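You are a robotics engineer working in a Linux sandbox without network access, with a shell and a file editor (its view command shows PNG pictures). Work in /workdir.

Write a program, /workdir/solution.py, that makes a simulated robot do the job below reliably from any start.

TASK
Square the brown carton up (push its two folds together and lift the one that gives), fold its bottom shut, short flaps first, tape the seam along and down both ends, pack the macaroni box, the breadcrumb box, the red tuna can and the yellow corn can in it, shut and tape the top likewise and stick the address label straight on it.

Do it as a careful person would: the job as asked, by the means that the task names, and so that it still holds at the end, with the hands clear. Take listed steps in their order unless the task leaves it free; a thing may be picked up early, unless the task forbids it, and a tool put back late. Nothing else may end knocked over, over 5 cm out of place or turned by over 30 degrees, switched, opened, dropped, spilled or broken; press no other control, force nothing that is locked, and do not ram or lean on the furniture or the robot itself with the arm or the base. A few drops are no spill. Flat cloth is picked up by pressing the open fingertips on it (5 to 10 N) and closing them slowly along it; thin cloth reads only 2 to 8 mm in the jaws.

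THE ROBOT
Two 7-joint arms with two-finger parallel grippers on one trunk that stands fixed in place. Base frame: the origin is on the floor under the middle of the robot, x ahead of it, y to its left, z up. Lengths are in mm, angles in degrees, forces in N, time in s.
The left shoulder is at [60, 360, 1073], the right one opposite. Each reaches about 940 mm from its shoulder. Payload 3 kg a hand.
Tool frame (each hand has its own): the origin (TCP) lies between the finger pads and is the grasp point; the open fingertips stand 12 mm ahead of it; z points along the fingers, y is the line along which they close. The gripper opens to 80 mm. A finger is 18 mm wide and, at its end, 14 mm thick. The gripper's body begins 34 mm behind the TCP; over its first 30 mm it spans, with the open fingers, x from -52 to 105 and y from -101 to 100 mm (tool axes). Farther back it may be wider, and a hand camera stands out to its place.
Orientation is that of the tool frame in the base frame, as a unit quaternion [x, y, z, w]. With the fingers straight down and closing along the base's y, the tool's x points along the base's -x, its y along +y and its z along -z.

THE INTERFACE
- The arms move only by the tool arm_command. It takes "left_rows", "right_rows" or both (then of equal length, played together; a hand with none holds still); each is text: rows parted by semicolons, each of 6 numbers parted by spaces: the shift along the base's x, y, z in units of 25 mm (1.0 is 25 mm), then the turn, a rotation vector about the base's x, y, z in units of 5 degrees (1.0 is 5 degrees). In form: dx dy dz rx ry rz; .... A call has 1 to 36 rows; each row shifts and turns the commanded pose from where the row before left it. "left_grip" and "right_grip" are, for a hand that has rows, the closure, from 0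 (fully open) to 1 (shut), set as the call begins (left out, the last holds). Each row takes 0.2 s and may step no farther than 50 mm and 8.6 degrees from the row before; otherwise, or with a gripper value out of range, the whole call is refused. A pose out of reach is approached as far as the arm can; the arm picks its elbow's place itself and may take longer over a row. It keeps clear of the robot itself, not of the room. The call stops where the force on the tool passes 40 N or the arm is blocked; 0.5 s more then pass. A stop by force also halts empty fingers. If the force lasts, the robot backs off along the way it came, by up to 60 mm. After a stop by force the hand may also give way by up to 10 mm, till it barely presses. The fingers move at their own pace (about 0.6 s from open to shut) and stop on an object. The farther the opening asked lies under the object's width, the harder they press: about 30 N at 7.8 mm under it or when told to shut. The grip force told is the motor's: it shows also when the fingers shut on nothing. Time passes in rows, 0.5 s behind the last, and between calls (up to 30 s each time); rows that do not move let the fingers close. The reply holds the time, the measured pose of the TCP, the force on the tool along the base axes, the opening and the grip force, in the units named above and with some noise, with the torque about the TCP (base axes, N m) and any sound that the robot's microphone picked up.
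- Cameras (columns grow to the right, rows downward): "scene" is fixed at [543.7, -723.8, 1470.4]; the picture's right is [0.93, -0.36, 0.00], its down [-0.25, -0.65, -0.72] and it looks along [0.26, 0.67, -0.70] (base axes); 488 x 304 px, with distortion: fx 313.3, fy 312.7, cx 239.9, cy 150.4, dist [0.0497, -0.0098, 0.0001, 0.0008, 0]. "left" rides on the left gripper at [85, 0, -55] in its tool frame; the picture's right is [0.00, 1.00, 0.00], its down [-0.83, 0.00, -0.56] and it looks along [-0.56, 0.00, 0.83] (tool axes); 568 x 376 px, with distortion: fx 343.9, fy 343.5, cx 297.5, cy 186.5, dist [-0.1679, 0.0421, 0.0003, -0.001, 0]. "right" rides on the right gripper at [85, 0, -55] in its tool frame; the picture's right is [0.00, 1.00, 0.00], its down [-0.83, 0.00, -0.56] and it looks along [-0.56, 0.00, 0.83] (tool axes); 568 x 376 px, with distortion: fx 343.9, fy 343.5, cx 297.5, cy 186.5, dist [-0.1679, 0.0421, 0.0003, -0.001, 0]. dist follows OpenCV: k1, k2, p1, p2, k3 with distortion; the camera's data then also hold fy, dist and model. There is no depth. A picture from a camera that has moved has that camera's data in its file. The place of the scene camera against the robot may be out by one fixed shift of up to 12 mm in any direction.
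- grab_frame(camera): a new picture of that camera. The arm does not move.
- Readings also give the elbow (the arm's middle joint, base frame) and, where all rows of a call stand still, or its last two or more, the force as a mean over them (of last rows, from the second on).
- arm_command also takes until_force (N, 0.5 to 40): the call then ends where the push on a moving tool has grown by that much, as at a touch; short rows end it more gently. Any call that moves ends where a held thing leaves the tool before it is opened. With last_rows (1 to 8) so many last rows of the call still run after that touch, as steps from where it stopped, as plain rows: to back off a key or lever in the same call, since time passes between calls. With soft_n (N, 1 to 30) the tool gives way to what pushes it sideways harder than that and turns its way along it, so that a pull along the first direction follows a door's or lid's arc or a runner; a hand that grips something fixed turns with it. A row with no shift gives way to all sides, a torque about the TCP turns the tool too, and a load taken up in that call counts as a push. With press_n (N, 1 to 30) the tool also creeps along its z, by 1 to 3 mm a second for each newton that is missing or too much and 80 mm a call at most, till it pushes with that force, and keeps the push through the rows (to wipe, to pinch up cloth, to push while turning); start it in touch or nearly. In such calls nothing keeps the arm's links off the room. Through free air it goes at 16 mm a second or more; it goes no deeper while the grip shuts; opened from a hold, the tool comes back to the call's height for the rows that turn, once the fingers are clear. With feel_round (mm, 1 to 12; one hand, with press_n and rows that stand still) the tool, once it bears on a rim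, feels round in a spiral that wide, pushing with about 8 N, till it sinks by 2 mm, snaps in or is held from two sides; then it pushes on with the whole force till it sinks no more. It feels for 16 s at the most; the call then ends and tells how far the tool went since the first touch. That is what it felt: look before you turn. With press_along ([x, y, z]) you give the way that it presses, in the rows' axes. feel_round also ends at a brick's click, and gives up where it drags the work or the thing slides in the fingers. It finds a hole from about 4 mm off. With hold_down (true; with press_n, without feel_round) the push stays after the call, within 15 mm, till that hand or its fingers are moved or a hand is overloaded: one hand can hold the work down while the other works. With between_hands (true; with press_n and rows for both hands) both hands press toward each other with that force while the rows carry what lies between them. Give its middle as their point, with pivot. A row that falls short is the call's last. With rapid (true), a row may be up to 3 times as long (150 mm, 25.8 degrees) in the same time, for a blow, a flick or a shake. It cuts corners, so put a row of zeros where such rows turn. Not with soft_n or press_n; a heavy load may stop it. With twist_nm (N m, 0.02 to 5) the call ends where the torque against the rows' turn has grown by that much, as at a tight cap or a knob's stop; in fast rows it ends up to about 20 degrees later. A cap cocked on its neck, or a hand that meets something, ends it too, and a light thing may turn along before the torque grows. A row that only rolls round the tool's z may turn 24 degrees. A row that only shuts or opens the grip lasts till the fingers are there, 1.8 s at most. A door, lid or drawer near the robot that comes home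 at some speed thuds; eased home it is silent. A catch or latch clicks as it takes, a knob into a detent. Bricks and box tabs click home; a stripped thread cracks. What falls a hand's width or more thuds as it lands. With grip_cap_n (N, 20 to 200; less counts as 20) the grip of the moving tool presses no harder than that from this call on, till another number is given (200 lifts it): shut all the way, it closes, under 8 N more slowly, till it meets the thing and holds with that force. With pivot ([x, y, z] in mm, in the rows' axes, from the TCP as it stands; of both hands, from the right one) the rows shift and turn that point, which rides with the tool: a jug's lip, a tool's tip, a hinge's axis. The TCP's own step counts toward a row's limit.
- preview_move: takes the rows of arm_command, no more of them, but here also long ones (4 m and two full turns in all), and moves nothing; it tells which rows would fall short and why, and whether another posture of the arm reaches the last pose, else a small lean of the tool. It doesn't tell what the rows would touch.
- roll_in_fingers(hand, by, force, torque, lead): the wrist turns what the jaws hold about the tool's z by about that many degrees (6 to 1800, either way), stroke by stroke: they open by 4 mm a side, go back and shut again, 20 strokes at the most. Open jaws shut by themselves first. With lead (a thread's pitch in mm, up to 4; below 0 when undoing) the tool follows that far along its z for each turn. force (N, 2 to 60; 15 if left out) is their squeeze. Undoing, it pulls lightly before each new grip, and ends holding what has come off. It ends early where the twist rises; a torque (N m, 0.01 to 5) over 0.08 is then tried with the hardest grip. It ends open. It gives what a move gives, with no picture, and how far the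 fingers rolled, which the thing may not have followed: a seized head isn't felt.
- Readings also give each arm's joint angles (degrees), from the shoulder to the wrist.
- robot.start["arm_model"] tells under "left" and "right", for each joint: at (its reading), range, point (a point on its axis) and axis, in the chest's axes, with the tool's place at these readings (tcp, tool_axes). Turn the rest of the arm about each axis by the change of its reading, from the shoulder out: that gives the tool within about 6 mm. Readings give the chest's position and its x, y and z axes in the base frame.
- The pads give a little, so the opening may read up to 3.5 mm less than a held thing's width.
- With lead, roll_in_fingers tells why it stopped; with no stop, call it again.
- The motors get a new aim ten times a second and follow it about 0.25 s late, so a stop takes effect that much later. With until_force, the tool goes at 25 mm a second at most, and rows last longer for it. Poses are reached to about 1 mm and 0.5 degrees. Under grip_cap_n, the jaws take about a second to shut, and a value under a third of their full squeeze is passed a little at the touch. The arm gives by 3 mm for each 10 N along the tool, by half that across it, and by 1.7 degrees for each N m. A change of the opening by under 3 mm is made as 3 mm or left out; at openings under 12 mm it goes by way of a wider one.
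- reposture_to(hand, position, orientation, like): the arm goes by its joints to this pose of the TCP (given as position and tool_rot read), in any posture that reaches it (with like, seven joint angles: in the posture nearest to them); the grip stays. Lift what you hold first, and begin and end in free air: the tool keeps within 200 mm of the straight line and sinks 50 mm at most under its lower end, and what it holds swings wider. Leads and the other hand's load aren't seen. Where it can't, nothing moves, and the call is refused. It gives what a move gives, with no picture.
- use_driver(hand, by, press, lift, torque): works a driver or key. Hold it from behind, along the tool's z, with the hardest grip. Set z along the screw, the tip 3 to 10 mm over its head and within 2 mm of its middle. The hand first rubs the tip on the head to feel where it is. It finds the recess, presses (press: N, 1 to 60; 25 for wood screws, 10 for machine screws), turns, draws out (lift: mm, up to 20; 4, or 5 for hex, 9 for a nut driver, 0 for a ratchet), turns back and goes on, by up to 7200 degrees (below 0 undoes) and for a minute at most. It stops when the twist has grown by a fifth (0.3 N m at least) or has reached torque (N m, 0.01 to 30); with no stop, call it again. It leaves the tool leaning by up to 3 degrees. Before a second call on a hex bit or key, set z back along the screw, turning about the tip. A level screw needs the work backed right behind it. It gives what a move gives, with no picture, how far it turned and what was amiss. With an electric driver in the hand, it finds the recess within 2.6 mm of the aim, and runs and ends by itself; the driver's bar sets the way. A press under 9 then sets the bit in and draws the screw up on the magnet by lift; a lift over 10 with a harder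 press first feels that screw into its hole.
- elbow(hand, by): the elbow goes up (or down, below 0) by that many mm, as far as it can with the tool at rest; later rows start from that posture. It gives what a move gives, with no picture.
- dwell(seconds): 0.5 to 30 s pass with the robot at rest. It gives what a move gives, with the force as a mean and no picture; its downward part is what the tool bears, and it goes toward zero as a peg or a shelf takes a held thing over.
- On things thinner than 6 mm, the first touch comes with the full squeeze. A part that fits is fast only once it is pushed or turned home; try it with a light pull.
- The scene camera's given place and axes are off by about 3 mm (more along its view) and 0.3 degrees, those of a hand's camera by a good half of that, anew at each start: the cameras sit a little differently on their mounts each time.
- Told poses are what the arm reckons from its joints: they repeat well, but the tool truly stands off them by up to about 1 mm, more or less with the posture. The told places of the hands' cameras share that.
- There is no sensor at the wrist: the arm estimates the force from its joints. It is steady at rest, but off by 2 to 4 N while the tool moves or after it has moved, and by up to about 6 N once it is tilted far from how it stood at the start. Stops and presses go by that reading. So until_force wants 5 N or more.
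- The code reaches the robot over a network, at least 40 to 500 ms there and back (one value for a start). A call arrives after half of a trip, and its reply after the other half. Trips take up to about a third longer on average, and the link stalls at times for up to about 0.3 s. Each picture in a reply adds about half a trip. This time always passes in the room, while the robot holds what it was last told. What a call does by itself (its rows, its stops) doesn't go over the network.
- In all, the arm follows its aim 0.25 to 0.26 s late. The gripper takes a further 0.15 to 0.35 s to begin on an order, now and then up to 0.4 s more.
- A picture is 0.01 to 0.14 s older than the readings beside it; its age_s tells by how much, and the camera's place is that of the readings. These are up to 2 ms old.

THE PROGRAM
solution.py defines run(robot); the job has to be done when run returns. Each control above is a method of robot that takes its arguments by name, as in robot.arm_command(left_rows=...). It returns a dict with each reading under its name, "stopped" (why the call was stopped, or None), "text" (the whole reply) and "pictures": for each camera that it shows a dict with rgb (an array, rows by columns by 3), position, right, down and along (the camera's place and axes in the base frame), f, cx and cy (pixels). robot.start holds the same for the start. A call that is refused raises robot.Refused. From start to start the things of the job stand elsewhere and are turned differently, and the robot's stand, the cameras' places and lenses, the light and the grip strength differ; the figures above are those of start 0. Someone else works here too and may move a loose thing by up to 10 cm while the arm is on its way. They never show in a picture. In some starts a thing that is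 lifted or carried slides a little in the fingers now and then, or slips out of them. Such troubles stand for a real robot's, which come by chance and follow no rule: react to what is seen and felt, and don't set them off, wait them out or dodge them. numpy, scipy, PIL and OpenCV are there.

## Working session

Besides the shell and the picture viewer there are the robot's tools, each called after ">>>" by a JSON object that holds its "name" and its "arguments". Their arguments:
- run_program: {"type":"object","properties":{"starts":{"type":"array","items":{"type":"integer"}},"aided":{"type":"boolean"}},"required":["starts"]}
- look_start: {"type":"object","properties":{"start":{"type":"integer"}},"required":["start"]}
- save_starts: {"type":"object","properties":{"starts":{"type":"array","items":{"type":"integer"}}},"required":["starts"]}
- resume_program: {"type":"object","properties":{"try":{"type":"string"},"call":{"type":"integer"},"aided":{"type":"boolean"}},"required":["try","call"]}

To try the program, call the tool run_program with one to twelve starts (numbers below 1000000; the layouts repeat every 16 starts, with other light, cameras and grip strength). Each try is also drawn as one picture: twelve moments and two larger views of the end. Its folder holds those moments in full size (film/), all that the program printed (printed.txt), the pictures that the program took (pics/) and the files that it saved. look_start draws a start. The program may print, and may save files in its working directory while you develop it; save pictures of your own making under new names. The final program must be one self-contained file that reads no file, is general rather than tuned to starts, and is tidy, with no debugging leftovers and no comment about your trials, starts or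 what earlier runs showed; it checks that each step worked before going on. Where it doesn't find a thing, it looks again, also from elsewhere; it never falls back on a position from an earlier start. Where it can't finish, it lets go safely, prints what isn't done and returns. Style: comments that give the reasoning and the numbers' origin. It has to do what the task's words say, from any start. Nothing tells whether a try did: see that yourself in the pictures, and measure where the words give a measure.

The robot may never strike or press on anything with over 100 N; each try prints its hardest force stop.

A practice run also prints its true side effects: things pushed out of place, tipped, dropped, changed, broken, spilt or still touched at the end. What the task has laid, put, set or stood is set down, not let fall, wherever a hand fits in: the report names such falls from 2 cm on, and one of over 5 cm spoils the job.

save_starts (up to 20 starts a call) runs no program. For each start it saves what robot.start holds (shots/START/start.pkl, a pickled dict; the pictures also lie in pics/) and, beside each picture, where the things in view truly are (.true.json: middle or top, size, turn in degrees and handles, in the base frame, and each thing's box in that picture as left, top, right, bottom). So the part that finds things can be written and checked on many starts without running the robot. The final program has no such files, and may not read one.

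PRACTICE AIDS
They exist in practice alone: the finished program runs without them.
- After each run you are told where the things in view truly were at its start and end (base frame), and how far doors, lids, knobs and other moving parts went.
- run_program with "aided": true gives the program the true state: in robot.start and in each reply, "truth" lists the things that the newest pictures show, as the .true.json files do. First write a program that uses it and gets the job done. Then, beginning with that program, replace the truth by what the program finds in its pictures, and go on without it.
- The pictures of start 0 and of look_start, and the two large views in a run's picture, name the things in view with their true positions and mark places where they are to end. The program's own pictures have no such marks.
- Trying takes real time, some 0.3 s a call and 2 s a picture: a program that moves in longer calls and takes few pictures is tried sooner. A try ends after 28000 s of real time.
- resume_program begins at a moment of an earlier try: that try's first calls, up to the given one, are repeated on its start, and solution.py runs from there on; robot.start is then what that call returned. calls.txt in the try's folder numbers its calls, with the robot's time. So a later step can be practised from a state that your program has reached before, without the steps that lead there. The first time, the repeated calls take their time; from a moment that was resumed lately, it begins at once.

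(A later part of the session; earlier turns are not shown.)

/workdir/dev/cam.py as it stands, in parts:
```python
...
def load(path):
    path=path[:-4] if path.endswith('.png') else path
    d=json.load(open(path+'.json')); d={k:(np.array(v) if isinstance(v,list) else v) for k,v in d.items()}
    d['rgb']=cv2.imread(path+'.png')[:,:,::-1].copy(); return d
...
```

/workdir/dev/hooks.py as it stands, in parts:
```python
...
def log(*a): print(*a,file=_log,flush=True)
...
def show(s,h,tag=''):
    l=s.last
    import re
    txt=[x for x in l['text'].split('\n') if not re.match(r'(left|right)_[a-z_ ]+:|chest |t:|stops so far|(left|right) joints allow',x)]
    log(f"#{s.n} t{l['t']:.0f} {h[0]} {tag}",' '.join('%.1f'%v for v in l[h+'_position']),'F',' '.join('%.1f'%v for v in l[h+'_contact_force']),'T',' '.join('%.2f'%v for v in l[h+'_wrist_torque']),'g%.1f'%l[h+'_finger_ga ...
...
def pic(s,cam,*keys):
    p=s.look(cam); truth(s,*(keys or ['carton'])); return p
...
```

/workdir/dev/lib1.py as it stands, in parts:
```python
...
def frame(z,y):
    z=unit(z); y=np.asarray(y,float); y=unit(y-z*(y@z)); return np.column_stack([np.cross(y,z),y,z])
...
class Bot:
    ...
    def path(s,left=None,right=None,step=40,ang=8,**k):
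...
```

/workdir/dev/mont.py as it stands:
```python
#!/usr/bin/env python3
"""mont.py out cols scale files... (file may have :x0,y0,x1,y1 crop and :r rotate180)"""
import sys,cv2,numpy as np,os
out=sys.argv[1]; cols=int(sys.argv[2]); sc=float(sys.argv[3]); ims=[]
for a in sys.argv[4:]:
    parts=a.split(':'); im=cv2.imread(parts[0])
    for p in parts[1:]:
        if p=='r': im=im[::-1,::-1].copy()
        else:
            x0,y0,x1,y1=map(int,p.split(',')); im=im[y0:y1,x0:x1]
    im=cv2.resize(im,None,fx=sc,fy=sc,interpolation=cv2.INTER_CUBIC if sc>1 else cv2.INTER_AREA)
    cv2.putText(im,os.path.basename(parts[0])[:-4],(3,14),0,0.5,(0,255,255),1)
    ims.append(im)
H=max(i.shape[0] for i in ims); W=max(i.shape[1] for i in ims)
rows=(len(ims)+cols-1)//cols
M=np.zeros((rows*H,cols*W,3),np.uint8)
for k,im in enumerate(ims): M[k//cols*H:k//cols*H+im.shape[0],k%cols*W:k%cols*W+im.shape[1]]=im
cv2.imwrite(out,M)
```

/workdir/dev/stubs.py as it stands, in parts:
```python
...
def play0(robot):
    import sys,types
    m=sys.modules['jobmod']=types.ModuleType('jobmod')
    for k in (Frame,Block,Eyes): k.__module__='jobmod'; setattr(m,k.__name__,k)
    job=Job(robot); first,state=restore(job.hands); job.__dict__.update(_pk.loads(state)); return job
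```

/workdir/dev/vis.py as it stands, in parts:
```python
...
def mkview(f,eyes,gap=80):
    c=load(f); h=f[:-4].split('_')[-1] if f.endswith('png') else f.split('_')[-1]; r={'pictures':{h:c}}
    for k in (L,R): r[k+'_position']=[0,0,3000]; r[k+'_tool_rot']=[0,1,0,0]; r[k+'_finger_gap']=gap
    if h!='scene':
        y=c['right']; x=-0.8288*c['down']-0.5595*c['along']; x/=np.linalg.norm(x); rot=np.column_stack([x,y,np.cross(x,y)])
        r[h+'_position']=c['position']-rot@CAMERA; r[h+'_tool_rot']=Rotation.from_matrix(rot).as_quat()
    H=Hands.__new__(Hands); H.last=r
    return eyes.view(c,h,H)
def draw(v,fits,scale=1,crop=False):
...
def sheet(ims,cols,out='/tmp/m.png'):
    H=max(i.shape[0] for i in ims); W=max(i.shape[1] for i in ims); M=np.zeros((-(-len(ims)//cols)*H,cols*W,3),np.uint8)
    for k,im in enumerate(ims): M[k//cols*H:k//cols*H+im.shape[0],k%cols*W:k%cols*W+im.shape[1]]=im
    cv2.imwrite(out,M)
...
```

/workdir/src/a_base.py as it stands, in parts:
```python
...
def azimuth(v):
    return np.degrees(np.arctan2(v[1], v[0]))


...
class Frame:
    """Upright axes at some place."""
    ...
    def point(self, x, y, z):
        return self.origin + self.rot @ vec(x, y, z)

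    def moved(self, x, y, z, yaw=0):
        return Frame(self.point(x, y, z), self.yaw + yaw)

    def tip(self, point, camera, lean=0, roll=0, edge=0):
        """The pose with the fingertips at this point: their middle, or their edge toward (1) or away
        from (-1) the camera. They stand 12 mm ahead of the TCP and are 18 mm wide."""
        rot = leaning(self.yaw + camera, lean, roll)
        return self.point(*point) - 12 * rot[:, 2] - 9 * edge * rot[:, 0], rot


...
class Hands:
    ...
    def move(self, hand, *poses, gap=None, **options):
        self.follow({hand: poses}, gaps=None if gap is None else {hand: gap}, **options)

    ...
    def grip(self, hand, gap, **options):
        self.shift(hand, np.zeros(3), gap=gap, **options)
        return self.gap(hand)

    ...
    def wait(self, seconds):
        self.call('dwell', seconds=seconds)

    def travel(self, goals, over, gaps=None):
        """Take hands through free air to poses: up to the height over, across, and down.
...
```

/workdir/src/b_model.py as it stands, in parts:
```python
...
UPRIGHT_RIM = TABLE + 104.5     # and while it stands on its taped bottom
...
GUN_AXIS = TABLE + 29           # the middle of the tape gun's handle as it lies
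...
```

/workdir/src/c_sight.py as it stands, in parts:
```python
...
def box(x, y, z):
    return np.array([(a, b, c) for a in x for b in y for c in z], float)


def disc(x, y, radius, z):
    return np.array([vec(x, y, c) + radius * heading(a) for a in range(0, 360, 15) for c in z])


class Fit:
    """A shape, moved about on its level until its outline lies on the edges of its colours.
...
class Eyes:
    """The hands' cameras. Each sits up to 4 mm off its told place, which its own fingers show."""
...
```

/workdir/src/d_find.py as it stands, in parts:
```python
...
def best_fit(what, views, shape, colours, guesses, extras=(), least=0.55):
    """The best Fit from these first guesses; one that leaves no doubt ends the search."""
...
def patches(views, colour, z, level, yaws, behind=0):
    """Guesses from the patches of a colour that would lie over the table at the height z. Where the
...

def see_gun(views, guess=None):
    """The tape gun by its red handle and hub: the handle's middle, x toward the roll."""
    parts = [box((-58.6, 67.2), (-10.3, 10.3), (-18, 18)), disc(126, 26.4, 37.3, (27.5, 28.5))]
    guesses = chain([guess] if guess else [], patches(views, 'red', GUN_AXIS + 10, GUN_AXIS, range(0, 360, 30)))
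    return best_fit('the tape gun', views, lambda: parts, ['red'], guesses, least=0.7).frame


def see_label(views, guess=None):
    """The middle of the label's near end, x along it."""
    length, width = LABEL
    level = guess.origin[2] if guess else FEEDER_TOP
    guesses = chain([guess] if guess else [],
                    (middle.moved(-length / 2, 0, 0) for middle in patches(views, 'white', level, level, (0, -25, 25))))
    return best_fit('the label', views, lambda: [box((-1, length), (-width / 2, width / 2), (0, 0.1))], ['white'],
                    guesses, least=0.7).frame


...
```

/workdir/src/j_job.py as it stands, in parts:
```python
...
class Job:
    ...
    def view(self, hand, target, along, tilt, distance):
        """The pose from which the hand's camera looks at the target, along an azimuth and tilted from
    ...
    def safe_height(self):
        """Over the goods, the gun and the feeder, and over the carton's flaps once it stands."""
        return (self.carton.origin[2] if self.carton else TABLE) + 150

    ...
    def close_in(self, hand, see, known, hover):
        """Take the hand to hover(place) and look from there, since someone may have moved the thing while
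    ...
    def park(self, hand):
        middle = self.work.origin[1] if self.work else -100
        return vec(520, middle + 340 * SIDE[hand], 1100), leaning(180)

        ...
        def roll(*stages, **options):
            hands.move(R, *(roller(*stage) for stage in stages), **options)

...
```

View /tmp/m.png

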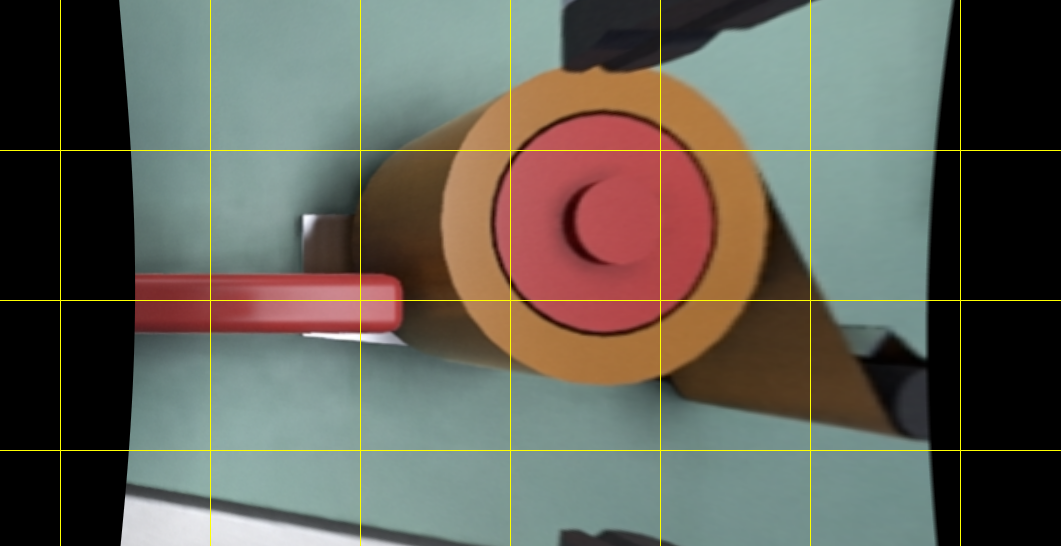

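```bash
cd /workdir && python3 - <<'E'
exec(open('dev/vis.py').read())
import pickle
e=Eyes()
v0=mkview('runs/048_start21/pics/'+sorted(f for f in os.listdir('runs/048_start21/pics') if f.endswith('right.png'))[1],e)
v=mkview('runs/048_start21/pics/138_right.png',e)
parts = [box((-58.6, 67.2), (-10.3, 10.3), (-18, 18)), disc(126, 26.4, 37.3, (27.5, 28.5))]
f=Fit([v],lambda:parts,['red'],Frame((652.8,-626.6,779),9.8))
print(f.frame.origin,f.frame.yaw,f.edged,f.filled,f.points)
im=draw(v,[f],1.5)
m=cv2.resize(np.uint8(v.masks['red'])*255,None,fx=1.5,fy=1.5)
sheet([im,np.dstack([m]*3)],2)
E
```

```text
[ 654.2 -628.   779. ] 9.976639992848465 1.0 1.0 31.0
```

View /tmp/m.png

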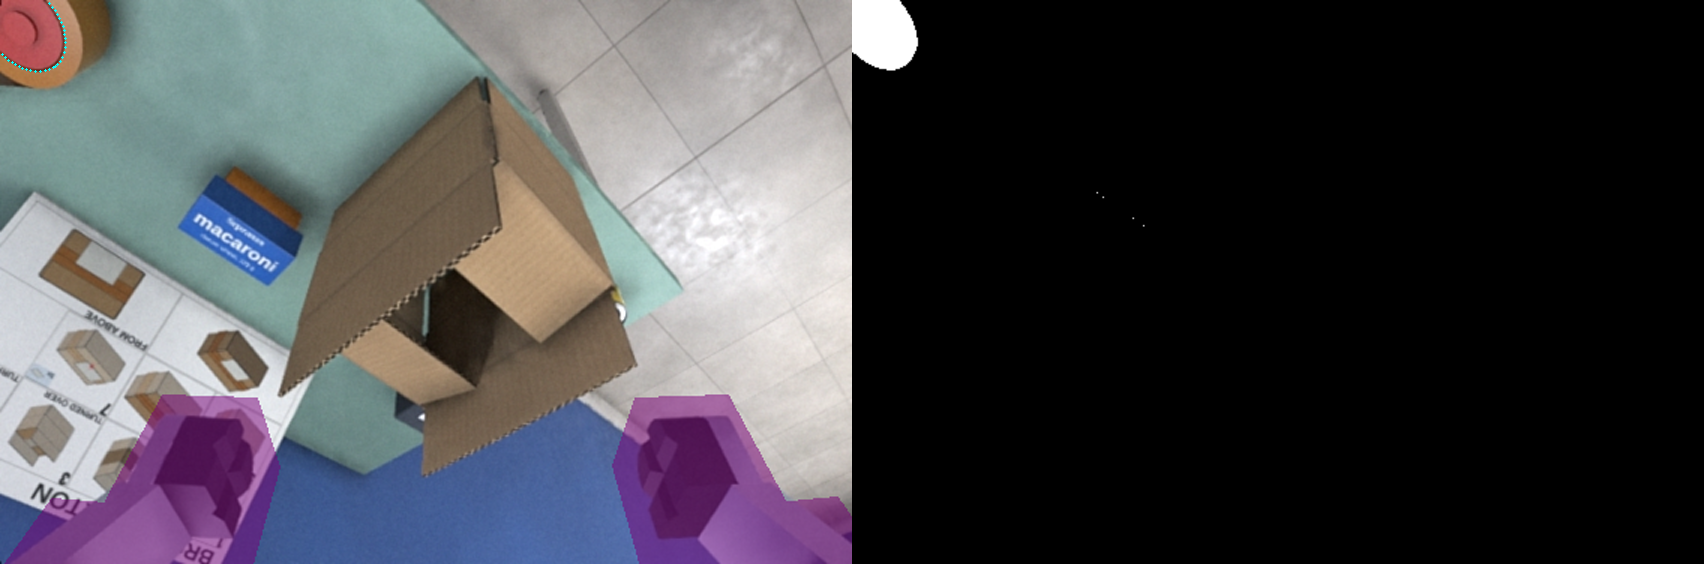

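```bash
cd /workdir && python3 - <<'E'
exec(open('dev/vis.py').read())
import pickle
d='runs/048_start21/pics/'
fs=sorted(f for f in os.listdir(d) if f.endswith('right.json'))
F=[f for f in fs if json.load(open(d+f))['position'][1]<-560 and json.load(open(d+f))['position'][2]<1000]
print(F)
e=Eyes()
v0=mkview(d+fs[1][:-4]+'png',e)
v=mkview(d+F[0][:-4]+'png',e)
parts = [box((-58.6, 67.2), (-10.3, 10.3), (-18, 18)), disc(126, 26.4, 37.3, (27.5, 28.5))]
f=Fit([v],lambda:parts,['red'],Frame((652.8,-626.6,779),9.8))
print(f.frame.origin,f.frame.yaw,f.edged,f.filled,f.points)
im=draw(v,[f],1.3)
m=cv2.resize(np.uint8(v.masks['red'])*255,None,fx=1.3,fy=1.3)
sheet([im,np.dstack([m]*3)],2)
E
```

```text
['167_right.json', '198_right.json']
[ 654.5 -630.3  779. ] 9.54926779471892 0.755 1.0 200.0
```

View /tmp/m.png

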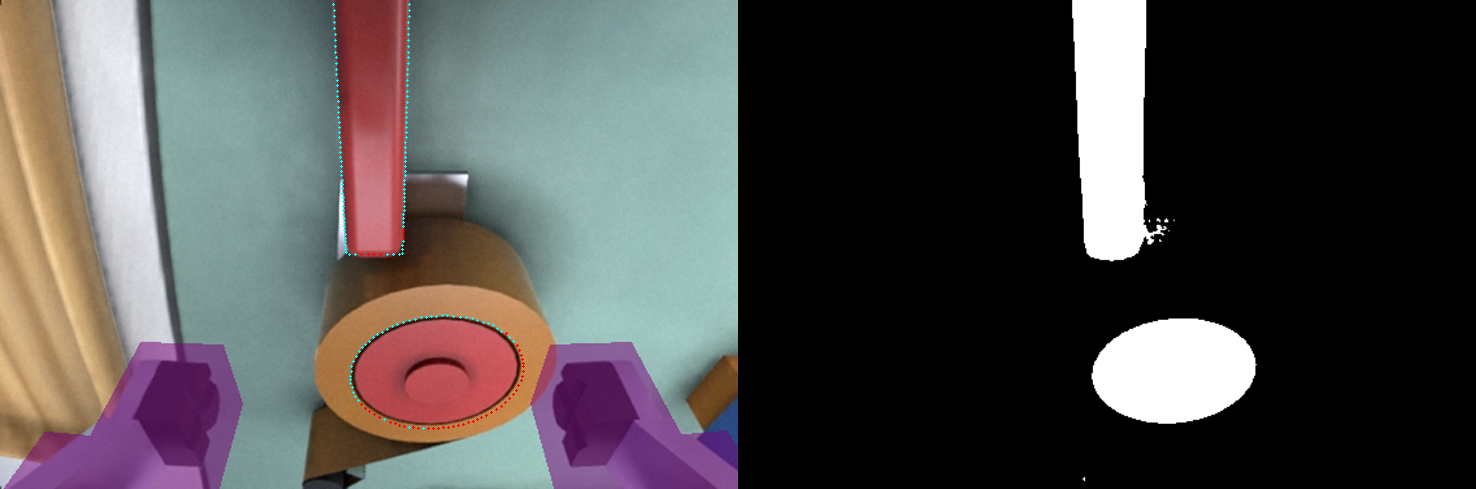

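```bash
cd /workdir && cat > dev/j1.py <<'E'
exec(open('dev/vis.py').read())
parts = [box((-58.6, 67.2), (-10.3, 10.3), (-18, 18)), disc(126, 26.4, 37.3, (27.5, 28.5))]
for run in sorted(glob.glob('runs/04[3-8]*')):
    d=run+'/pics/'
    if not os.path.isdir(d): continue
    fs=sorted(f for f in os.listdir(d) if f.endswith('right.json'))
    P={f:json.load(open(d+f)) for f in fs}
    F=[f for f in fs if P[f]['position'][1]<-400 and 900<P[f]['position'][2]<960 and P[f]['along'][0]>0.4]
    if not F: continue
    e=Eyes()
    try:
        for f in fs[1:8]: v0=mkview(d+f[:-4]+'png',e)
    except Exception as x: continue
    for f in F[:2]:
        v=mkview(d+f[:-4]+'png',e)
        yaw=azimuth(v.axes[2]); g=Frame(v.position,yaw).moved(85-54,0,0); g=Frame((*g.origin[:2],779),yaw)
        a=Fit([v],lambda:parts,['red'],g)
        b=Fit([v],lambda z:[p+z*Z for p in parts],['red'],g,[(0,2)])
        print(run[5:],f[:3],a.frame.origin[:2],'%.1f %.2f %d'%(a.frame.yaw,a.edged,a.points),'|',b.frame.origin[:2]-a.frame.origin[:2],'%.1f %.2f'%(b.frame.yaw,b.edged),b.extras)
E
python3 dev/j1.py
```

```text
043_start4 183 [ 657.2 -730.9] 9.9 0.94 192 | [2.6 0.4] 9.9 0.98 [-2.7]
044_start4 183 [ 657.2 -730.9] 9.9 0.94 192 | [2.6 0.4] 9.9 0.98 [-2.7]
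046_start18 155 [ 688.7 -526.1] 13.7 0.98 198 | [2.3 0.5] 13.8 0.99 [-2.3]
046_start18 323 [ 690.1 -525.7] 13.6 0.98 197 | [2.5 0.6] 13.7 0.98 [-2.4]
046_start19 177 [ 657.1 -429.3] 9.9 0.88 196 | [3.2 0.6] 10.0 0.99 [-3.5]
046_start19 357 [ 658.3 -428.7] 9.8 0.88 196 | [3.2 0.6] 9.9 0.98 [-3.4]
046_start21 181 [ 654.9 -630.4] 9.6 0.84 197 | [3.3 0.4] 9.7 0.96 [-3.4]
046_start21 400 [ 659.7 -629.5] 9.6 0.89 196 | [3.1 0.5] 9.6 0.97 [-3.2]
047_start21 182 [ 653.5 -629.4] 9.5 0.98 196 | [2.2 0.3] 9.6 0.98 [-2.2]
047_start21 183 [ 654.5 -630.7] 9.6 0.79 198 | [3.5 0.5] 9.7 0.96 [-3.7]
048_start16 172 [ 686.2 -507.6] 14.5 0.95 197 | [2.2 0.5] 14.5 0.99 [-2.2]
048_start16 336 [ 689.  -505.7] 14.0 0.98 197 | [2.1 0.5] 14.1 0.97 [-2.1]
048_start21 167 [ 654.5 -630.3] 9.5 0.76 198 | [3.2 0.4] 9.7 0.98 [-3.6]
048_start22 208 [ 667.2 -533.1] 12.7 0.91 194 | [3.8 0.9] 12.8 0.98 [-4.1]
048_start22 374 [ 673.9 -531.8] 12.5 0.93 195 | [3.4 0.8] 12.6 0.99 [-3.5]
```

```bash
cd /workdir && for r in runs/04[3-8]*; do grep -H 'SEE gun' $r/log.txt | grep -E '/(1[89][0-9]|20[0-9]) ' | sed 's/runs.//; s/.log.txt:SEE gun//' | cut -c1-120; done
```

```text
043_start4  [ 657.4 -730.2  779. ] y9.8  q0.98/1.00/192 ERR [-0.6 -1.2  0. ] -0.2
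044_start4  [ 657.4 -730.2  779. ] y9.8  q0.98/1.00/192 ERR [-0.6 -1.2  0. ] -0.2
046_start18  [ 689.8 -525.4  779. ] y13.7  q1.00/1.00/198 ERR [ 0.8 -1.4  0. ] -0.3
046_start18  [ 691.2 -525.1  779. ] y13.6  q0.98/1.00/196 ERR [ 1.2 -1.1  0. ] -0.4
046_start19  [ 657.4 -429.8  779. ] y10.0  q0.95/1.00/193 ERR [-0.6  0.2  0. ] -0.0
046_start19  [ 658.7 -429.1  779. ] y9.8  q0.94/1.00/195 ERR [-0.3 -0.1  0. ] -0.2
046_start21  [ 655.6 -630.3  779. ] y9.6  q0.93/1.00/196 ERR [-2.4 -0.3  0. ] -0.4
046_start21  [ 660.5 -629.5  779. ] y9.6  q0.95/1.00/196 ERR [-2.5 -0.5  0. ] -0.4
046_start21  [ 664.2 -628.5  779. ] y9.4  q0.92/1.00/197 ERR [-1.8 -1.5  0. ] -0.6
046_start21  [ 665.6 -627.8  779. ] y8.9  q0.87/1.00/198 ERR [-1.4 -0.8  0. ] -0.1
047_start21  [ 655.1 -630.5  779. ] y9.5  q0.88/1.00/199 ERR [-2.9 -0.5  0. ] -0.5
047_start21  [ 663.  -629.4  779. ] y9.4  q0.94/1.00/195 ERR [-2.  -1.4  0. ] -0.6
047_start21  [ 671.8 -627.5  779. ] y9.1  q0.88/1.00/197 ERR [-2.2 -0.5  0. ] 0.1
048_start16  [ 686.1 -507.4  779. ] y14.5  q0.99/1.00/197 ERR [1.1 0.6 0. ] -0.5
048_start16  [ 689.  -505.4  779. ] y14.0  q0.98/1.00/196 ERR [0.  0.6 0. ] 0.0
048_start22  [ 667.  -533.5  779. ] y12.7  q0.96/1.00/194 ERR [-1.  -0.5  0. ] -0.3
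048_start22  [ 673.6 -532.   779. ] y12.5  q0.99/1.00/194 ERR [-0.4 -0.   0. ] -0.5grep: runs/045_start16/log.txt: No such file or directory
grep: runs/045_start17/log.txt: No such file or directory
grep: runs/045_start18/log.txt: No such file or directory
grep: runs/045_start19/log.txt: No such file or directory
grep: runs/045_start20/log.txt: No such file or directory
grep: runs/045_start21/log.txt: No such file or directory
grep: runs/045_start22/log.txt: No such file or directory
grep: runs/045_start23/log.txt: No such file or directory
```

```bash
cd /workdir && sed -i 's/b=Fit(\[v\],lambda z:.*/b=Fit([v],lambda r:[parts[0],disc(126,26.4,r,(27.5,28.5))],["red"],g,[(37,1)])/' dev/j1.py && python3 dev/j1.py
```

```text
043_start4 183 [ 657.2 -730.9] 9.9 0.94 192 | [-0.8 -0.1] 9.8 0.96 [36.1]
044_start4 183 [ 657.2 -730.9] 9.9 0.94 192 | [-0.8 -0.1] 9.8 0.96 [36.1]
046_start18 155 [ 688.7 -526.1] 13.7 0.98 198 | [-0.6 -0.1] 13.6 1.00 [36.5]
046_start18 323 [ 690.1 -525.7] 13.6 0.98 197 | [-0.6 -0.1] 13.5 0.98 [36.4]
046_start19 177 [ 657.1 -429.3] 9.9 0.88 196 | [-0.2 -0. ] 9.9 0.99 [35.]
046_start19 357 [ 658.3 -428.7] 9.8 0.88 196 | [-0.2 -0. ] 9.8 0.99 [35.]
046_start21 181 [ 654.9 -630.4] 9.6 0.84 197 | [-0.2 -0. ] 9.5 0.97 [35.3]
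046_start21 400 [ 659.7 -629.5] 9.6 0.89 196 | [-1.1 -0.2] 9.5 0.94 [36.1]
047_start21 182 [ 653.5 -629.4] 9.5 0.98 196 | [0.3 0. ] 9.6 0.99 [35.4]
047_start21 183 [ 654.5 -630.7] 9.6 0.79 198 | [-0.5 -0.1] 9.5 0.95 [35.1]
048_start16 172 [ 686.2 -507.6] 14.5 0.95 197 | [-0.1 -0.1] 14.6 0.99 [36.1]
048_start16 336 [ 689.  -505.7] 14.0 0.98 197 | [-0.6 -0.1] 13.9 0.96 [36.6]
048_start21 167 [ 654.5 -630.3] 9.5 0.76 198 | [-1.3 -0.2] 9.6 0.95 [35.8]
048_start22 208 [ 667.2 -533.1] 12.7 0.91 194 | [-0.2 -0. ] 12.6 0.98 [34.9]
048_start22 374 [ 673.9 -531.8] 12.5 0.93 195 | [-0.2 -0. ] 12.5 0.99 [34.9]
```

```bash
cd /workdir && python3 - <<'E'
s=open('src/d_find.py').read()
old=s[s.index('def see_gun'):s.index('def see_label')]
new='''def see_gun(views, guess=None):
    """The tape gun by its red handle and hub: the handle's middle, x toward the roll. The handle alone
    would fit either way round, so a gun that has been seen before is only looked for about that way."""
    def shape(hub):
        return [box((-58.6, 67.2), (-10.3, 10.3), (-18, 18)), disc(126, 26.4, hub, (27.5, 28.5))]

    yaws = guess.yaw + np.array([0, -30, 30]) if guess else range(0, 360, 30)
    guesses = chain([guess] if guess else [], patches(views, 'red', GUN_AXIS + 10, GUN_AXIS, yaws))
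    return best_fit('the tape gun', views, shape, ['red'], guesses, [(36.5, 1)], least=0.7).frame


'''
open('src/d_find.py','w').write(s.replace(old,new))
E
for r in 048_start16 048_start22 046_start18 046_start19; do echo $r; grep -A16 'STEP 15' runs/$r/log.txt | grep -v TRUTH | sed 's/ q [-0-9 ]*/ /' | cut -c1-190; done
```

```text
048_start16
STEP 15 stick the label on
#315 t818 r lay_label:1622 e1.0/0.2 520.4 -472.1 1099.1 F 1.3 -0.6 -2.7 T 0.00 0.14 -0.05 g79.9 
#316 t821 l close_in:865 e0.7/0.4 811.4 64.9 934.4 F -0.5 1.1 1.3 T -0.17 0.06 -0.05 g79.9 
#317 pic left
SEE label  [796.6  66.  825. ] y-3.8  q0.97/1.00/117 ERR [0.4 0.  0. ] 0.2
#318 t826 l lay_label:1625 e0.6/0.2 767.3 67.5 842.8 F 1.4 0.5 3.4 T 0.08 0.37 -0.11 g39.9 
#319 t827 l lay_label:1626 e0.7/0.2 802.1 65.7 834.6 F 1.8 -1.6 3.8 T 0.15 0.36 0.11 g39.9 
#320 t829 l lay_label:1628 e1.8/0.0 800.9 65.3 834.5 F -1.8 -0.5 4.0 T 0.15 0.45 0.05 g18.1 
#321 t830 l lay_label:1629 e0.9/0.2 803.0 65.7 846.4 F 1.1 1.1 4.2 T 0.11 0.32 -0.16 g17.9 
#322 t832 l lay_label:1630 e3.1/0.5 804.1 65.6 850.1 F 1.5 1.0 6.2 T 0.19 0.36 0.06 g0.1 stopped in row 1 (left hand): the force on the tool passed its limit at 40 N (the readings are from a
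", line 1750, in play
    try: step()
         ~~~~^^
  File "solution.py", line 1596, in stick_label
    self.lay_label(self.carton.moved(0, 35, CARD))
    ~~~~~~~~~~~~~~^^^^^^^^^^^^^^^^^^^^^^^^^^^^^^^^
048_start22
STEP 15 stick the label on
#351 t822 r lay_label:1622 e1.3/0.4 520.9 -470.1 1099.2 F 0.2 1.1 -0.5 T -0.12 0.19 0.29 g80.2 
#352 t824 l close_in:865 e1.5/0.1 834.0 79.8 930.9 F -1.3 -1.6 1.8 T 0.11 -0.13 -0.02 g80.2 
#353 pic left
SEE label  [829.8  79.6 825. ] y-1.9  q0.98/1.00/114 ERR [-1.3 -0.4  0. ] 0.1
#354 t829 l lay_label:1625 e1.4/0.3 801.6 81.4 842.2 F 0.0 -1.9 -1.6 T 0.03 -0.07 0.10 g39.9 
#355 t830 l lay_label:1626 e1.1/0.3 835.7 78.9 834.1 F -0.4 -0.8 -0.9 T 0.05 0.05 0.14 g39.9 
#356 t831 l lay_label:1628 e1.4/0.3 835.0 79.5 833.9 F -2.4 0.6 -1.0 T 0.16 0.03 -0.04 g18.2 
#357 t832 l lay_label:1629 e1.2/0.2 836.2 79.6 846.1 F -0.5 -2.7 -2.2 T 0.14 -0.06 0.25 g17.9 
#358 t834 l lay_label:1630 e3.5/0.8 838.8 79.1 849.9 F 6.0 -0.6 3.4 T 0.14 -0.28 -0.11 g0.4 
#359 t836 l lay_label:1631 e1.1/0.3 816.0 79.7 874.0 F 0.0 -1.7 -0.8 T 0.09 -0.01 0.12 g0.4 
#360 t838 l lay_label:1632 e1.3/0.3 736.6 83.3 932.1 F 1.2 -2.3 -2.3 T 0.10 0.04 0.08 g0.4 
#361 t840 l lay_label:1633 e1.8/0.2 631.5 -93.2 955.1 F 0.2 -1.4 -1.4 T 0.11 0.00 0.11 g0.4 
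#362 t845 l lay_label:1634 e1.7/0.3 607.3 -90.9 884.7 F 0.7 -2.0 -0.5 T 0.14 -0.06 0.19 g0.4 
#363 t850 r lay_label:1636 e1.8/0.5 697.0 -96.8 898.6 F -0.2 0.1 0.0 T 0.01 0.17 0.34 g0.0 
#364 t852 r lay_label:1637 e2.9/0.1 698.4 -99.4 869.6 F -0.6 0.8 6.1 T -0.18 -0.14 0.38 g0.0 
046_start18
STEP 15 stick the label on
#306 t832 r lay_label:1622 e1.0/0.6 519.7 -481.5 1100.7 F -0.1 0.0 1.4 T 0.03 -0.01 -0.11 g79.9 
#307 t835 l close_in:863 e0.5/0.4 829.0 62.9 929.2 F 0.8 1.3 -0.6 T -0.04 0.10 -0.08 g79.9 
#308 pic left
SEE label  [823.8  65.6 825. ] y-14.9  q0.98/1.00/114 ERR [-0.2  0.8  0. ] 0.1
#309 t840 l lay_label:1625 e1.2/0.6 795.1 73.9 843.3 F 2.3 1.4 2.0 T 0.11 0.19 -0.20 g40.0 
#310 t842 l lay_label:1626 e0.9/0.4 830.1 64.2 835.8 F 0.8 2.3 1.0 T 0.05 0.05 -0.25 g40.0 
#311 t843 l lay_label:1628 e1.4/0.4 828.4 64.6 834.6 F -2.5 2.5 1.8 T 0.20 0.30 -0.08 g18.5 
#312 t845 l lay_label:1629 e1.0/0.4 830.7 62.8 846.8 F 1.4 2.5 1.0 T 0.07 0.12 -0.17 g18.0 
#313 t846 l lay_label:1630 e3.2/0.2 832.1 62.8 849.7 F 3.9 2.4 4.4 T -0.08 0.01 -0.19 g0.4 
#314 t848 l lay_label:1631 e0.5/0.2 810.6 69.1 874.6 F 2.7 2.8 -0.3 T -0.05 0.11 -0.13 g0.4 
#315 t851 l lay_label:1632 e0.9/0.4 733.1 90.5 932.6 F 2.1 3.3 1.2 T -0.11 0.10 -0.35 g0.4 
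#316 t854 l lay_label:1633 e0.6/0.3 673.0 -104.5 956.8 F 1.9 1.3 0.7 T -0.04 0.06 -0.20 g0.4 
#317 t859 l lay_label:1634 e0.7/0.2 646.3 -104.8 884.1 F 1.8 2.7 1.8 T -0.13 0.10 -0.14 g0.4 
#318 t864 r lay_label:1636 e1.2/0.5 738.5 -108.3 897.4 F -1.4 0.7 3.3 T -0.51 -0.06 -0.32 g0.0 
#319 t866 r lay_label:1637 e2.5/0.2 737.9 -108.8 869.8 F -0.9 1.2 6.8 T -0.34 0.04 -0.33 g0.0 
046_start19
STEP 15 stick the label on
#338 t851 r lay_label:1622 e1.3/0.6 520.4 -364.7 1099.3 F 0.3 1.0 -0.5 T -0.07 0.13 0.17 g79.9 
#339 t854 l close_in:863 e0.6/0.3 805.3 243.8 934.2 F 0.5 0.7 0.1 T -0.13 0.14 0.06 g80.0 
#340 pic left
SEE label  [791.3 245.4 825. ] y0.0  q0.97/1.00/117 ERR [0.3 0.4 0. ] 0.0
#341 t858 l lay_label:1625 e0.4/0.6 762.3 245.5 842.7 F -1.0 -1.3 2.0 T -0.02 0.16 0.29 g40.0 
#342 t860 l lay_label:1626 e0.4/0.1 797.2 245.8 835.1 F -0.3 -1.7 0.5 T 0.04 0.16 0.27 g40.0 
#343 t861 l lay_label:1628 e2.7/0.5 795.1 246.8 835.0 F -4.0 -0.1 0.9 T -0.04 0.13 0.09 g18.4 
#344 t862 l lay_label:1629 e0.9/0.4 797.8 246.1 846.8 F -0.1 -0.4 -1.6 T 0.00 0.00 0.04 g18.0 
#345 t863 l lay_label:1630 e2.6/0.6 799.1 245.9 849.5 F 1.4 -1.0 3.8 T 0.01 -0.18 0.11 g0.2 
#346 t865 l lay_label:1631 e0.5/0.4 777.1 245.6 874.7 F 0.0 -1.3 -0.2 T 0.10 0.14 0.11 g0.2 
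#347 t868 l lay_label:1632 e0.9/0.4 696.8 246.0 933.2 F 1.2 -1.0 0.0 T 0.12 0.24 0.13 g0.2 
#348 t870 l lay_label:1633 e0.6/0.2 635.0 8.9 956.5 F 0.3 0.7 2.1 T -0.09 0.29 0.12 g0.2 
#349 t875 l lay_label:1634 e0.6/0.2 609.3 8.8 884.3 F 2.4 -1.0 1.0 T -0.01 0.22 0.07 g0.2 
#350 t880 r lay_label:1636 e1.3/0.1 699.9 4.4 898.6 F -0.1 2.5 0.0 T -0.32 0.14 -0.03 g0.0 
#351 t882 r lay_label:1637 e2.6/0.2 700.9 5.2 869.7 F -0.2 2.4 7.1 T -0.29 0.20 0.24 g0.0 
```

```bash
cd /workdir && cat > dev/j2.py <<'E'
def run(robot):
    self=play0(robot); hands=self.hands
    def pinch(frame, x, up): return frame.tip((x, 0, up), 90, 0, -48)
    hands.travel({R: self.park(R)}, self.safe_height())
    self.label = self.close_in(L, see_label, self.label, lambda label: self.view(L, label.point(50, 0, 0), label.yaw, 38, 200))
    hands.travel({L: pinch(self.label, -20, 10)}, UPRIGHT_RIM + 100, gaps={L: 40})
    hands.move(L, pinch(self.label, 15, 2), step=10)
    hands.grip(L, 18)
    hands.move(L, pinch(self.label, 16, 14), step=4)
    for x,up in ((17,19),(18,22),(17,17)):
        log('VAR',x,up)
        try:
            hands.move(L, pinch(self.label, x, up), step=4)
            hands.grip(L, 0)
            hands.wait(1); show(hands,L)
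            pic(hands,L,'label')
        except Stopped as e: log('STOP')
        hands.grip(L, 18)
E
dev/b j2.py 48_16 s15
```

```text
048_start16 MARK s15 call 314 real 1076
```

>>> {"name": "resume_program", "arguments": {"try": "048_start16", "call": 314, "aided": true}}

```text
start 16: the program crashed; ended at 834 s after 10 calls; force stops 0; side effects: kit label is still touched; picture: runs/049_start16/film.png
truly, at the start (base frame, mm): brown carton middle [718.0, -132.0, 752.0], turned -92.0 degrees; macaroni box middle [911.0, -155.0, 770.0], turned 178.0 degrees; brown carton inside top [673.0, -130.0, 828.0], turned -92.0 degrees; breadcrumb box middle [900.0, -293.0, 767.0], turned -114.0 degrees; red tuna can middle [740.0, 150.0, 769.0], turned 91.0 degrees; yellow corn can middle [752.0, 65.0, 771.0], turned -135.0 degrees; address label middle [853.0, 62.0, 825.0], turned -94.0 degrees; brown carton back bottom flap middle [623.0, -278.0, 761.0], turned to 0.0 degrees (shut 90.0, open 0.0); brown carton right bottom flap middle [625.0, -313.0, 754.0], turned to -0.0 degrees (shut 90.0, open 0.0); brown carton front bottom flap middle [629.0, -128.0, 752.0], turned to 0.0 degrees (shut 90.0, open 0.0); brown carton left bottom flap middle [634.0, -93.0, 758.0], turned to 0.0 degrees (shut 90.0, open 0.0); brown carton back wall middle [711.0, -282.0, 761.0], turned to 178.0 degrees (shut 90.0, open 0.0); brown carton right wall middle [710.0, -317.0, 754.0], turned to 2.0 degrees (shut 90.0, open 0.0); brown carton left wall middle [719.0, -97.0, 758.0], turned to 2.0 degrees (shut 90.0, open 0.0); brown carton back top flap middle [800.0, -285.0, 761.0], turned to 0.0 degrees (shut 90.0, open 0.0); brown carton front top flap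 middle [807.0, -136.0, 752.0], turned to 0.0 degrees (shut 90.0, open 0.0)
truly, at the end (base frame, mm): brown carton middle [702.0, -208.0, 802.0], turned 180.0 degrees; address label middle [858.0, 62.0, 838.0], turned -94.0 degrees; label feeder middle [879.0, 61.0, 787.0], turned -94.0 degrees; brown carton back wall middle [696.0, -54.0, 802.0], turned to 92.5 degrees (shut 90.0, open 0.0); brown carton back top flap middle [696.0, -92.0, 853.0], turned to 90.3 degrees (shut 90.0, open 0.0); brown carton left top flap middle [773.0, -133.0, 849.0], turned to 90.0 degrees (shut 90.0, open 0.0); brown carton left wall middle [811.0, -132.0, 802.0], turned to 87.5 degrees (shut 90.0, open 0.0); brown carton front top flap middle [702.0, -170.0, 853.0], turned to 90.2 degrees (shut 90.0, open 0.0); brown carton right top flap middle [625.0, -129.0, 849.0], turned to 90.0 degrees (shut 90.0, open 0.0); brown carton right wall middle [587.0, -130.0, 802.0], turned to 87.5 degrees (shut 90.0, open 0.0); leaflet middle [1095.0, -203.0, 883.0], turned -89.0 degrees; red tape gun middle [779.0, -466.0, 779.0], turned 14.0 degrees
truly, parts that move: brown carton back bottom flap turns from 90 (shut) to 0 (open) degrees: 0 at the start, -62.4 to 90.3 on the way, 90 at the end; brown carton right bottom flap turns from 90 (shut) to 0 (open) degrees: -0 at the start, -2.5 to 125 on the way, 89.7 at the end; brown carton front bottom flap turns from 90 (shut) to 0 (open) degrees: 0 at the start, -63.1 to 90.3 on the way, 90 at the end; brown carton left bottom flap turns from 90 (shut) to 0 (open) degrees: 0 at the start, 0 to 124.6 on the way, 89.7 at the end; brown carton back wall turns from 90 (shut) to 0 (open) degrees: 178 at the start, 45 to 178 on the way, 92.5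 at the end; brown carton right wall turns from 90 (shut) to 0 (open) degrees: 2 at the start, 2 to 135 on the way, 87.5 at the end; brown carton left wall turns from 90 (shut) to 0 (open) degrees: 2 at the start, 2 to 135 on the way, 87.5 at the end; brown carton back top flap turns from 90 (shut) to 0 (open) degrees: 0 at the start, -82.1 to 90.3 on the way, 90.3 at the end
Traceback (most recent call last):
  File "solution.py", line 1785, in run
    pic(hands,L,'label')
    ~~~^^^^^^^^^^^^^^^^^
  File "solution.py", line 1691, in pic
    p=s.look(cam); truth(s,*(keys or ['carton'])); return p
      ^^^^^^
AttributeError: 'Hands' object has no attribute 'look'
```

```bash
cd /workdir && grep -v TRUTH runs/049_start16/log.txt | sed 's/ q [-0-9 ]*/ /' | cut -c1-150 | tail -6; sed -i "s/pic(hands,L,'label')/self.look(L)/" dev/j2.py; dev/b j2.py 48_16 s15
```

```text
#320 t828 l run:1777 e1.2/0.1 801.9 66.6 834.4 F -1.6 0.9 4.0 T 0.19 0.44 -0.12 g18.2 
#321 t830 l run:1778 e0.7/0.2 804.2 66.3 846.8 F 2.1 0.5 4.1 T 0.16 0.53 -0.18 g17.9 
VAR 17 19
#322 t831 l run:1782 e0.9/0.2 804.1 66.0 851.4 F 1.7 -0.9 5.4 T 0.24 0.39 -0.06 g17.9 
#323 t832 l run:1783 e0.8/0.2 805.3 65.6 851.5 F 2.2 -0.2 4.6 T 0.12 0.36 -0.02 g0.1 
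#324 t834 l  805.3 65.6 851.5 F 2.3 0.0 4.6 T 0.12 0.36 -0.01 g0.1 
048_start16 MARK s15 call 314 real 1076
```

>>> {"name": "resume_program", "arguments": {"try": "048_start16", "call": 314}}

```text
start 16: the program ran to its end; ended at 849 s after 22 calls; force stops 0; side effects: kit label is still touched; picture: runs/050_start16/film.png
truly, at the start (base frame, mm): brown carton middle [718.0, -132.0, 752.0], turned -92.0 degrees; macaroni box middle [911.0, -155.0, 770.0], turned 178.0 degrees; brown carton inside top [673.0, -130.0, 828.0], turned -92.0 degrees; breadcrumb box middle [900.0, -293.0, 767.0], turned -114.0 degrees; red tuna can middle [740.0, 150.0, 769.0], turned 91.0 degrees; yellow corn can middle [752.0, 65.0, 771.0], turned -135.0 degrees; address label middle [853.0, 62.0, 825.0], turned -94.0 degrees; brown carton back bottom flap middle [623.0, -278.0, 761.0], turned to 0.0 degrees (shut 90.0, open 0.0); brown carton right bottom flap middle [625.0, -313.0, 754.0], turned to -0.0 degrees (shut 90.0, open 0.0); brown carton front bottom flap middle [629.0, -128.0, 752.0], turned to 0.0 degrees (shut 90.0, open 0.0); brown carton left bottom flap middle [634.0, -93.0, 758.0], turned to 0.0 degrees (shut 90.0, open 0.0); brown carton back wall middle [711.0, -282.0, 761.0], turned to 178.0 degrees (shut 90.0, open 0.0); brown carton right wall middle [710.0, -317.0, 754.0], turned to 2.0 degrees (shut 90.0, open 0.0); brown carton left wall middle [719.0, -97.0, 758.0], turned to 2.0 degrees (shut 90.0, open 0.0); brown carton back top flap middle [800.0, -285.0, 761.0], turned to 0.0 degrees (shut 90.0, open 0.0); brown carton front top flap middle [807.0, -136.0, 752.0], turned to 0.0 degrees (shut 90.0, open 0.0)
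truly, at the end (base frame, mm): brown carton middle [702.0, -208.0, 802.0], turned 180.0 degrees; address label middle [854.0, 62.0, 834.0], turned -94.0 degrees; label feeder middle [878.0, 60.0, 787.0], turned -94.0 degrees; brown carton back wall middle [696.0, -54.0, 802.0], turned to 92.5 degrees (shut 90.0, open 0.0); brown carton back top flap middle [696.0, -92.0, 853.0], turned to 90.3 degrees (shut 90.0, open 0.0); brown carton left top flap middle [773.0, -133.0, 849.0], turned to 90.0 degrees (shut 90.0, open 0.0); brown carton left wall middle [811.0, -132.0, 802.0], turned to 87.5 degrees (shut 90.0, open 0.0); brown carton back bottom flap middle [696.0, -92.0, 752.0], turned to 90.0 degrees (shut 90.0, open 0.0); brown carton front top flap middle [702.0, -170.0, 853.0], turned to 90.2 degrees (shut 90.0, open 0.0); brown carton right top flap middle [625.0, -129.0, 849.0], turned to 90.0 degrees (shut 90.0, open 0.0); brown carton right wall middle [587.0, -130.0, 802.0], turned to 87.5 degrees (shut 90.0, open 0.0); leaflet middle [1095.0, -203.0, 883.0], turned -89.0 degrees; red tape gun middle [779.0, -466.0, 779.0], turned 14.0 degrees
truly, parts that move: brown carton back bottom flap turns from 90 (shut) to 0 (open) degrees: 0 at the start, 0 to 90 on the way, 90 at the end; brown carton right bottom flap turns from 90 (shut) to 0 (open) degrees: -0 at the start, -0 to -0 on the way, -0 at the end; brown carton front bottom flap turns from 90 (shut) to 0 (open) degrees: 0 at the start, 0 to 0 on the way, 0 at the end; brown carton left bottom flap turns from 90 (shut) to 0 (open) degrees: 0 at the start, 0 to 0 on the way, 0 at the end; brown carton back wall turns from 90 (shut) to 0 (open) degrees: 178 at the start, 92.5 to 178 on the way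, 92.5 at the end; brown carton right wall turns from 90 (shut) to 0 (open) degrees: 2 at the start, 2 to 87.5 on the way, 87.5 at the end; brown carton left wall turns from 90 (shut) to 0 (open) degrees: 2 at the start, 2 to 87.5 on the way, 87.5 at the end; brown carton back top flap turns from 90 (shut) to 0 (open) degrees: 0 at the start, 0 to 90.3 on the way, 90.3 at the end
```

```bash
cd /workdir && sed 's/ q [-0-9 ]*/ /; s/TRUTH.*address label/LBL/' runs/050_start16/log.txt | cut -c1-130 | tail -24; ls runs/050_start16/pics | tail -8; python3 dev/mont.py /tmp/m.png 3 1 $(ls runs/050_start16/pics/*left.png | tail -3)
```

```text
#317 pic left
SEE label  [796.5  66.2 825. ] y-3.8  q0.97/1.00/117 
#318 t826 l run:1775 e1.7/0.4 767.0 66.6 843.1 F 1.8 0.1 4.5 T 0.06 0.49 0.01 g39.9 
#319 t828 l run:1776 e1.2/0.3 802.5 66.6 835.9 F 2.0 -0.8 3.4 T 0.12 0.42 -0.01 g39.9 
#320 t830 l run:1777 e0.8/0.3 802.6 66.4 834.4 F 2.7 -0.1 5.1 T 0.16 0.50 0.03 g17.8 
#321 t832 l run:1778 e1.3/0.3 803.5 66.9 846.5 F 2.5 0.6 4.6 T 0.10 0.41 -0.16 g17.9 
VAR 17 19
#322 t833 l run:1782 e1.2/0.4 804.6 66.5 851.1 F 2.2 0.9 3.9 T 0.07 0.40 -0.17 g17.9 
#323 t834 l run:1783 e0.6/0.4 804.2 66.1 851.9 F 2.3 -1.0 5.3 T 0.23 0.62 0.00 g0.1 
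#324 t836 l  804.4 66.5 852.0 F 2.6 -1.1 4.9 T 0.15 0.57 -0.05 g0.1 
#325 pic left
#326 t837 l run:1787 e0.8/0.3 804.4 66.5 852.0 F 2.5 -1.0 5.2 T 0.20 0.56 0.03 g18.2 
VAR 18 22
#327 t838 l run:1782 e1.0/0.3 805.3 66.6 854.8 F 1.7 -1.1 5.1 T 0.19 0.56 0.06 g18.2 
#328 t840 l run:1783 e1.1/0.3 805.5 66.7 855.0 F 1.8 -0.7 4.9 T 0.18 0.56 0.07 g0.1 
#329 t841 l  805.5 66.6 855.0 F 1.9 -0.6 4.9 T 0.19 0.55 0.08 g0.1 
#330 pic left
#331 t843 l run:1787 e1.0/0.3 805.5 66.6 855.0 F 1.6 -0.8 4.9 T 0.19 0.55 0.07 g18.2 
VAR 17 17
#332 t844 l run:1782 e1.2/0.3 804.8 66.9 849.9 F 1.0 -0.2 4.5 T 0.17 0.44 0.01 g18.2 
#333 t845 l run:1783 e1.2/0.2 805.0 66.5 850.9 F 0.5 0.5 7.2 T 0.17 0.24 -0.10 g0.1 
#334 t847 l  804.9 66.6 850.9 F 0.2 0.8 7.5 T 0.19 0.24 -0.03 g0.1 
#335 pic left
#336 t849 l run:1787 e0.7/0.1 804.7 66.4 849.8 F 0.6 0.9 4.3 T 0.18 0.31 -0.10 g18.2 
368_left.json
368_left.png
376_left.json
376_left.png
381_left.json
381_left.png
386_left.json
386_left.png
```

View /tmp/m.png

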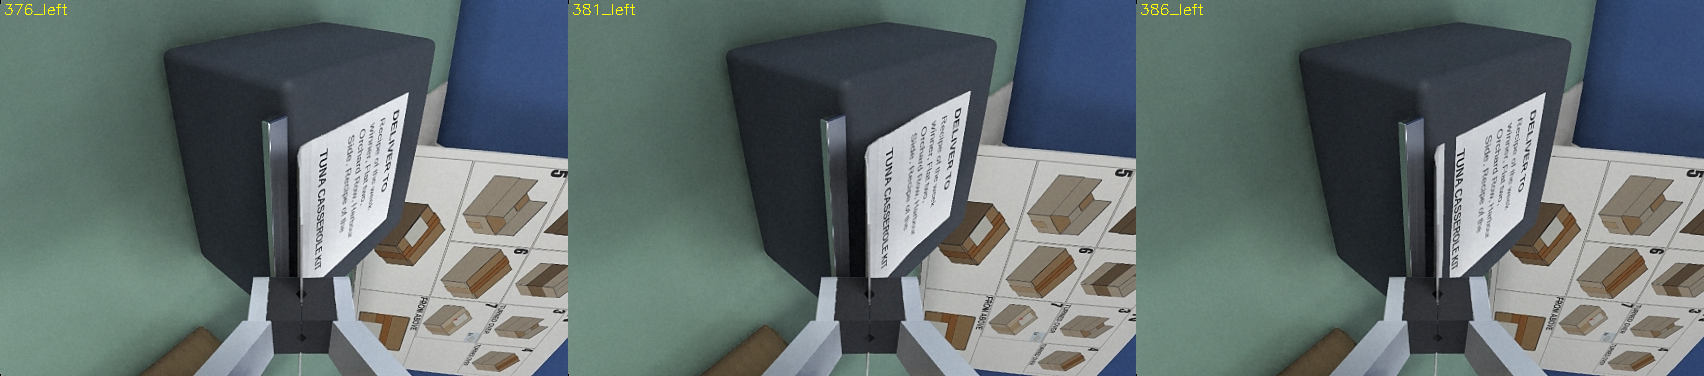

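```bash
cd /workdir && python3 - <<'E'
s=open('src/j_job.py').read()
old='''        hands.move(L, pinch(self.label, 16, 14), step=4)
        hands.grip(L, 0)
        hands.move(L, pinch(self.label, 15, 18), pinch(self.label, -5, 42), step=6)
'''
new='''        hands.move(L, pinch(self.label, 19, 20), step=4)
        hands.grip(L, 0)
        hands.move(L, pinch(self.label, -5, 42), step=6)
'''
assert old in s
open('src/j_job.py','w').write(s.replace(old,new))
E
grep -n -B14 -A8 'slide_goo' runs/048_start9/log.txt | sed 's/ q [-0-9 ]*/ /; s/TRUTH.*\(macaroni box [^;]*\).*/\1/' | cut -c1-170 | tail -42
```

```text
150-#69 pic right
151-   macaroni box [915, -171, 770] y-85 t0
152-SEE flat  [ 672.8 -251.4  750. ] y-2.5  q0.90/0.99/556 ERR [ 0.4 -0.5  0. ] -0.5
153-SEE goods maca [ 916.3 -172.4  750. ] y95.2  q0.97/1.00/61 ERR [ 1.3 -1.4  0. ] 0.2
154-SEE goods brea [ 828.8 -319.5  750. ] y89.2  q0.99/1.00/83 ERR [-0.2 -1.5  0. ] -0.8
155-SEE goods tuna [704.6  80.7 750. ] y95.7  q1.00/1.00/30 ERR [-3.4 -3.3  0. ] 0.0
156-SEE goods corn [586.   62.3 750. ] y81.2  q1.00/1.00/54 ERR [-1.  -1.7  0. ] 0.0
157-SEE gun  [ 657.9 -585.2  779. ] y10.9  q0.98/0.99/110 ERR [0.9 2.8 0. ] -0.1
158-SEE label  [846.8  67.6 825. ] y11.4  q0.98/1.00/63 ERR [-2.3 -3.5  0. ] 0.4
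159-#70 t111 r travel_al:919 e2.2/0.3 860.1 -185.1 869.6 F 0.7 1.5 -1.0 T -0.16 0.06 -0.04 g79.6 
160-#70 t111 l travel_al:919 e0.1/0.3 520.0 164.9 1100.1 F -0.3 -0.6 2.0 T 0.05 -0.19 -0.08 g80.0 
161-#71 pic right
162-   macaroni box [915, -171, 770] y-85 t0
163-SEE goods maca [ 912.9 -170.8  750. ] y94.0  q1.00/1.00/129 ERR [-2.1  0.2  0. ] -1.0
164:#72 t112 r slide_goo:1056 e0.9/0.3 921.2 -169.1 816.3 F 1.3 1.4 -0.8 T 0.09 -0.06 -0.09 g0.0 
165:#73 t116 r slide_goo:1058 e0.8/0.1 861.4 -187.7 798.1 F 1.3 2.7 0.1 T -0.12 0.00 -0.09 g0.0 
166:#74 t118 r slide_goo:1062 e1.3/0.2 813.1 -198.7 873.2 F 0.8 1.9 -0.8 T -0.18 -0.02 -0.04 g0.0 
167:#75 t119 r slide_goo:1063 e0.9/0.2 813.5 -198.7 874.0 F 1.4 1.4 0.0 T -0.11 -0.05 -0.05 g80.0 
168-#76 pic right
169-   macaroni box [872, -182, 777] y-79 t90
170-SEE goods maca NOT did not see the macaroni box
171-#77 t125 l from_abov:852 e0.6/0.3 500.5 90.3 1129.8 F 0.3 1.2 0.8 T -0.10 0.07 -0.21 g80.0 
172-#77 t125 r from_abov:852 e2.0/0.0 590.9 -381.7 1129.4 F 0.9 1.8 -0.6 T -0.30 0.01 0.17 g80.0 
173-#78 pic left
174-   macaroni box [872, -182, 777] y-79 t90
175-#79 pic right
```

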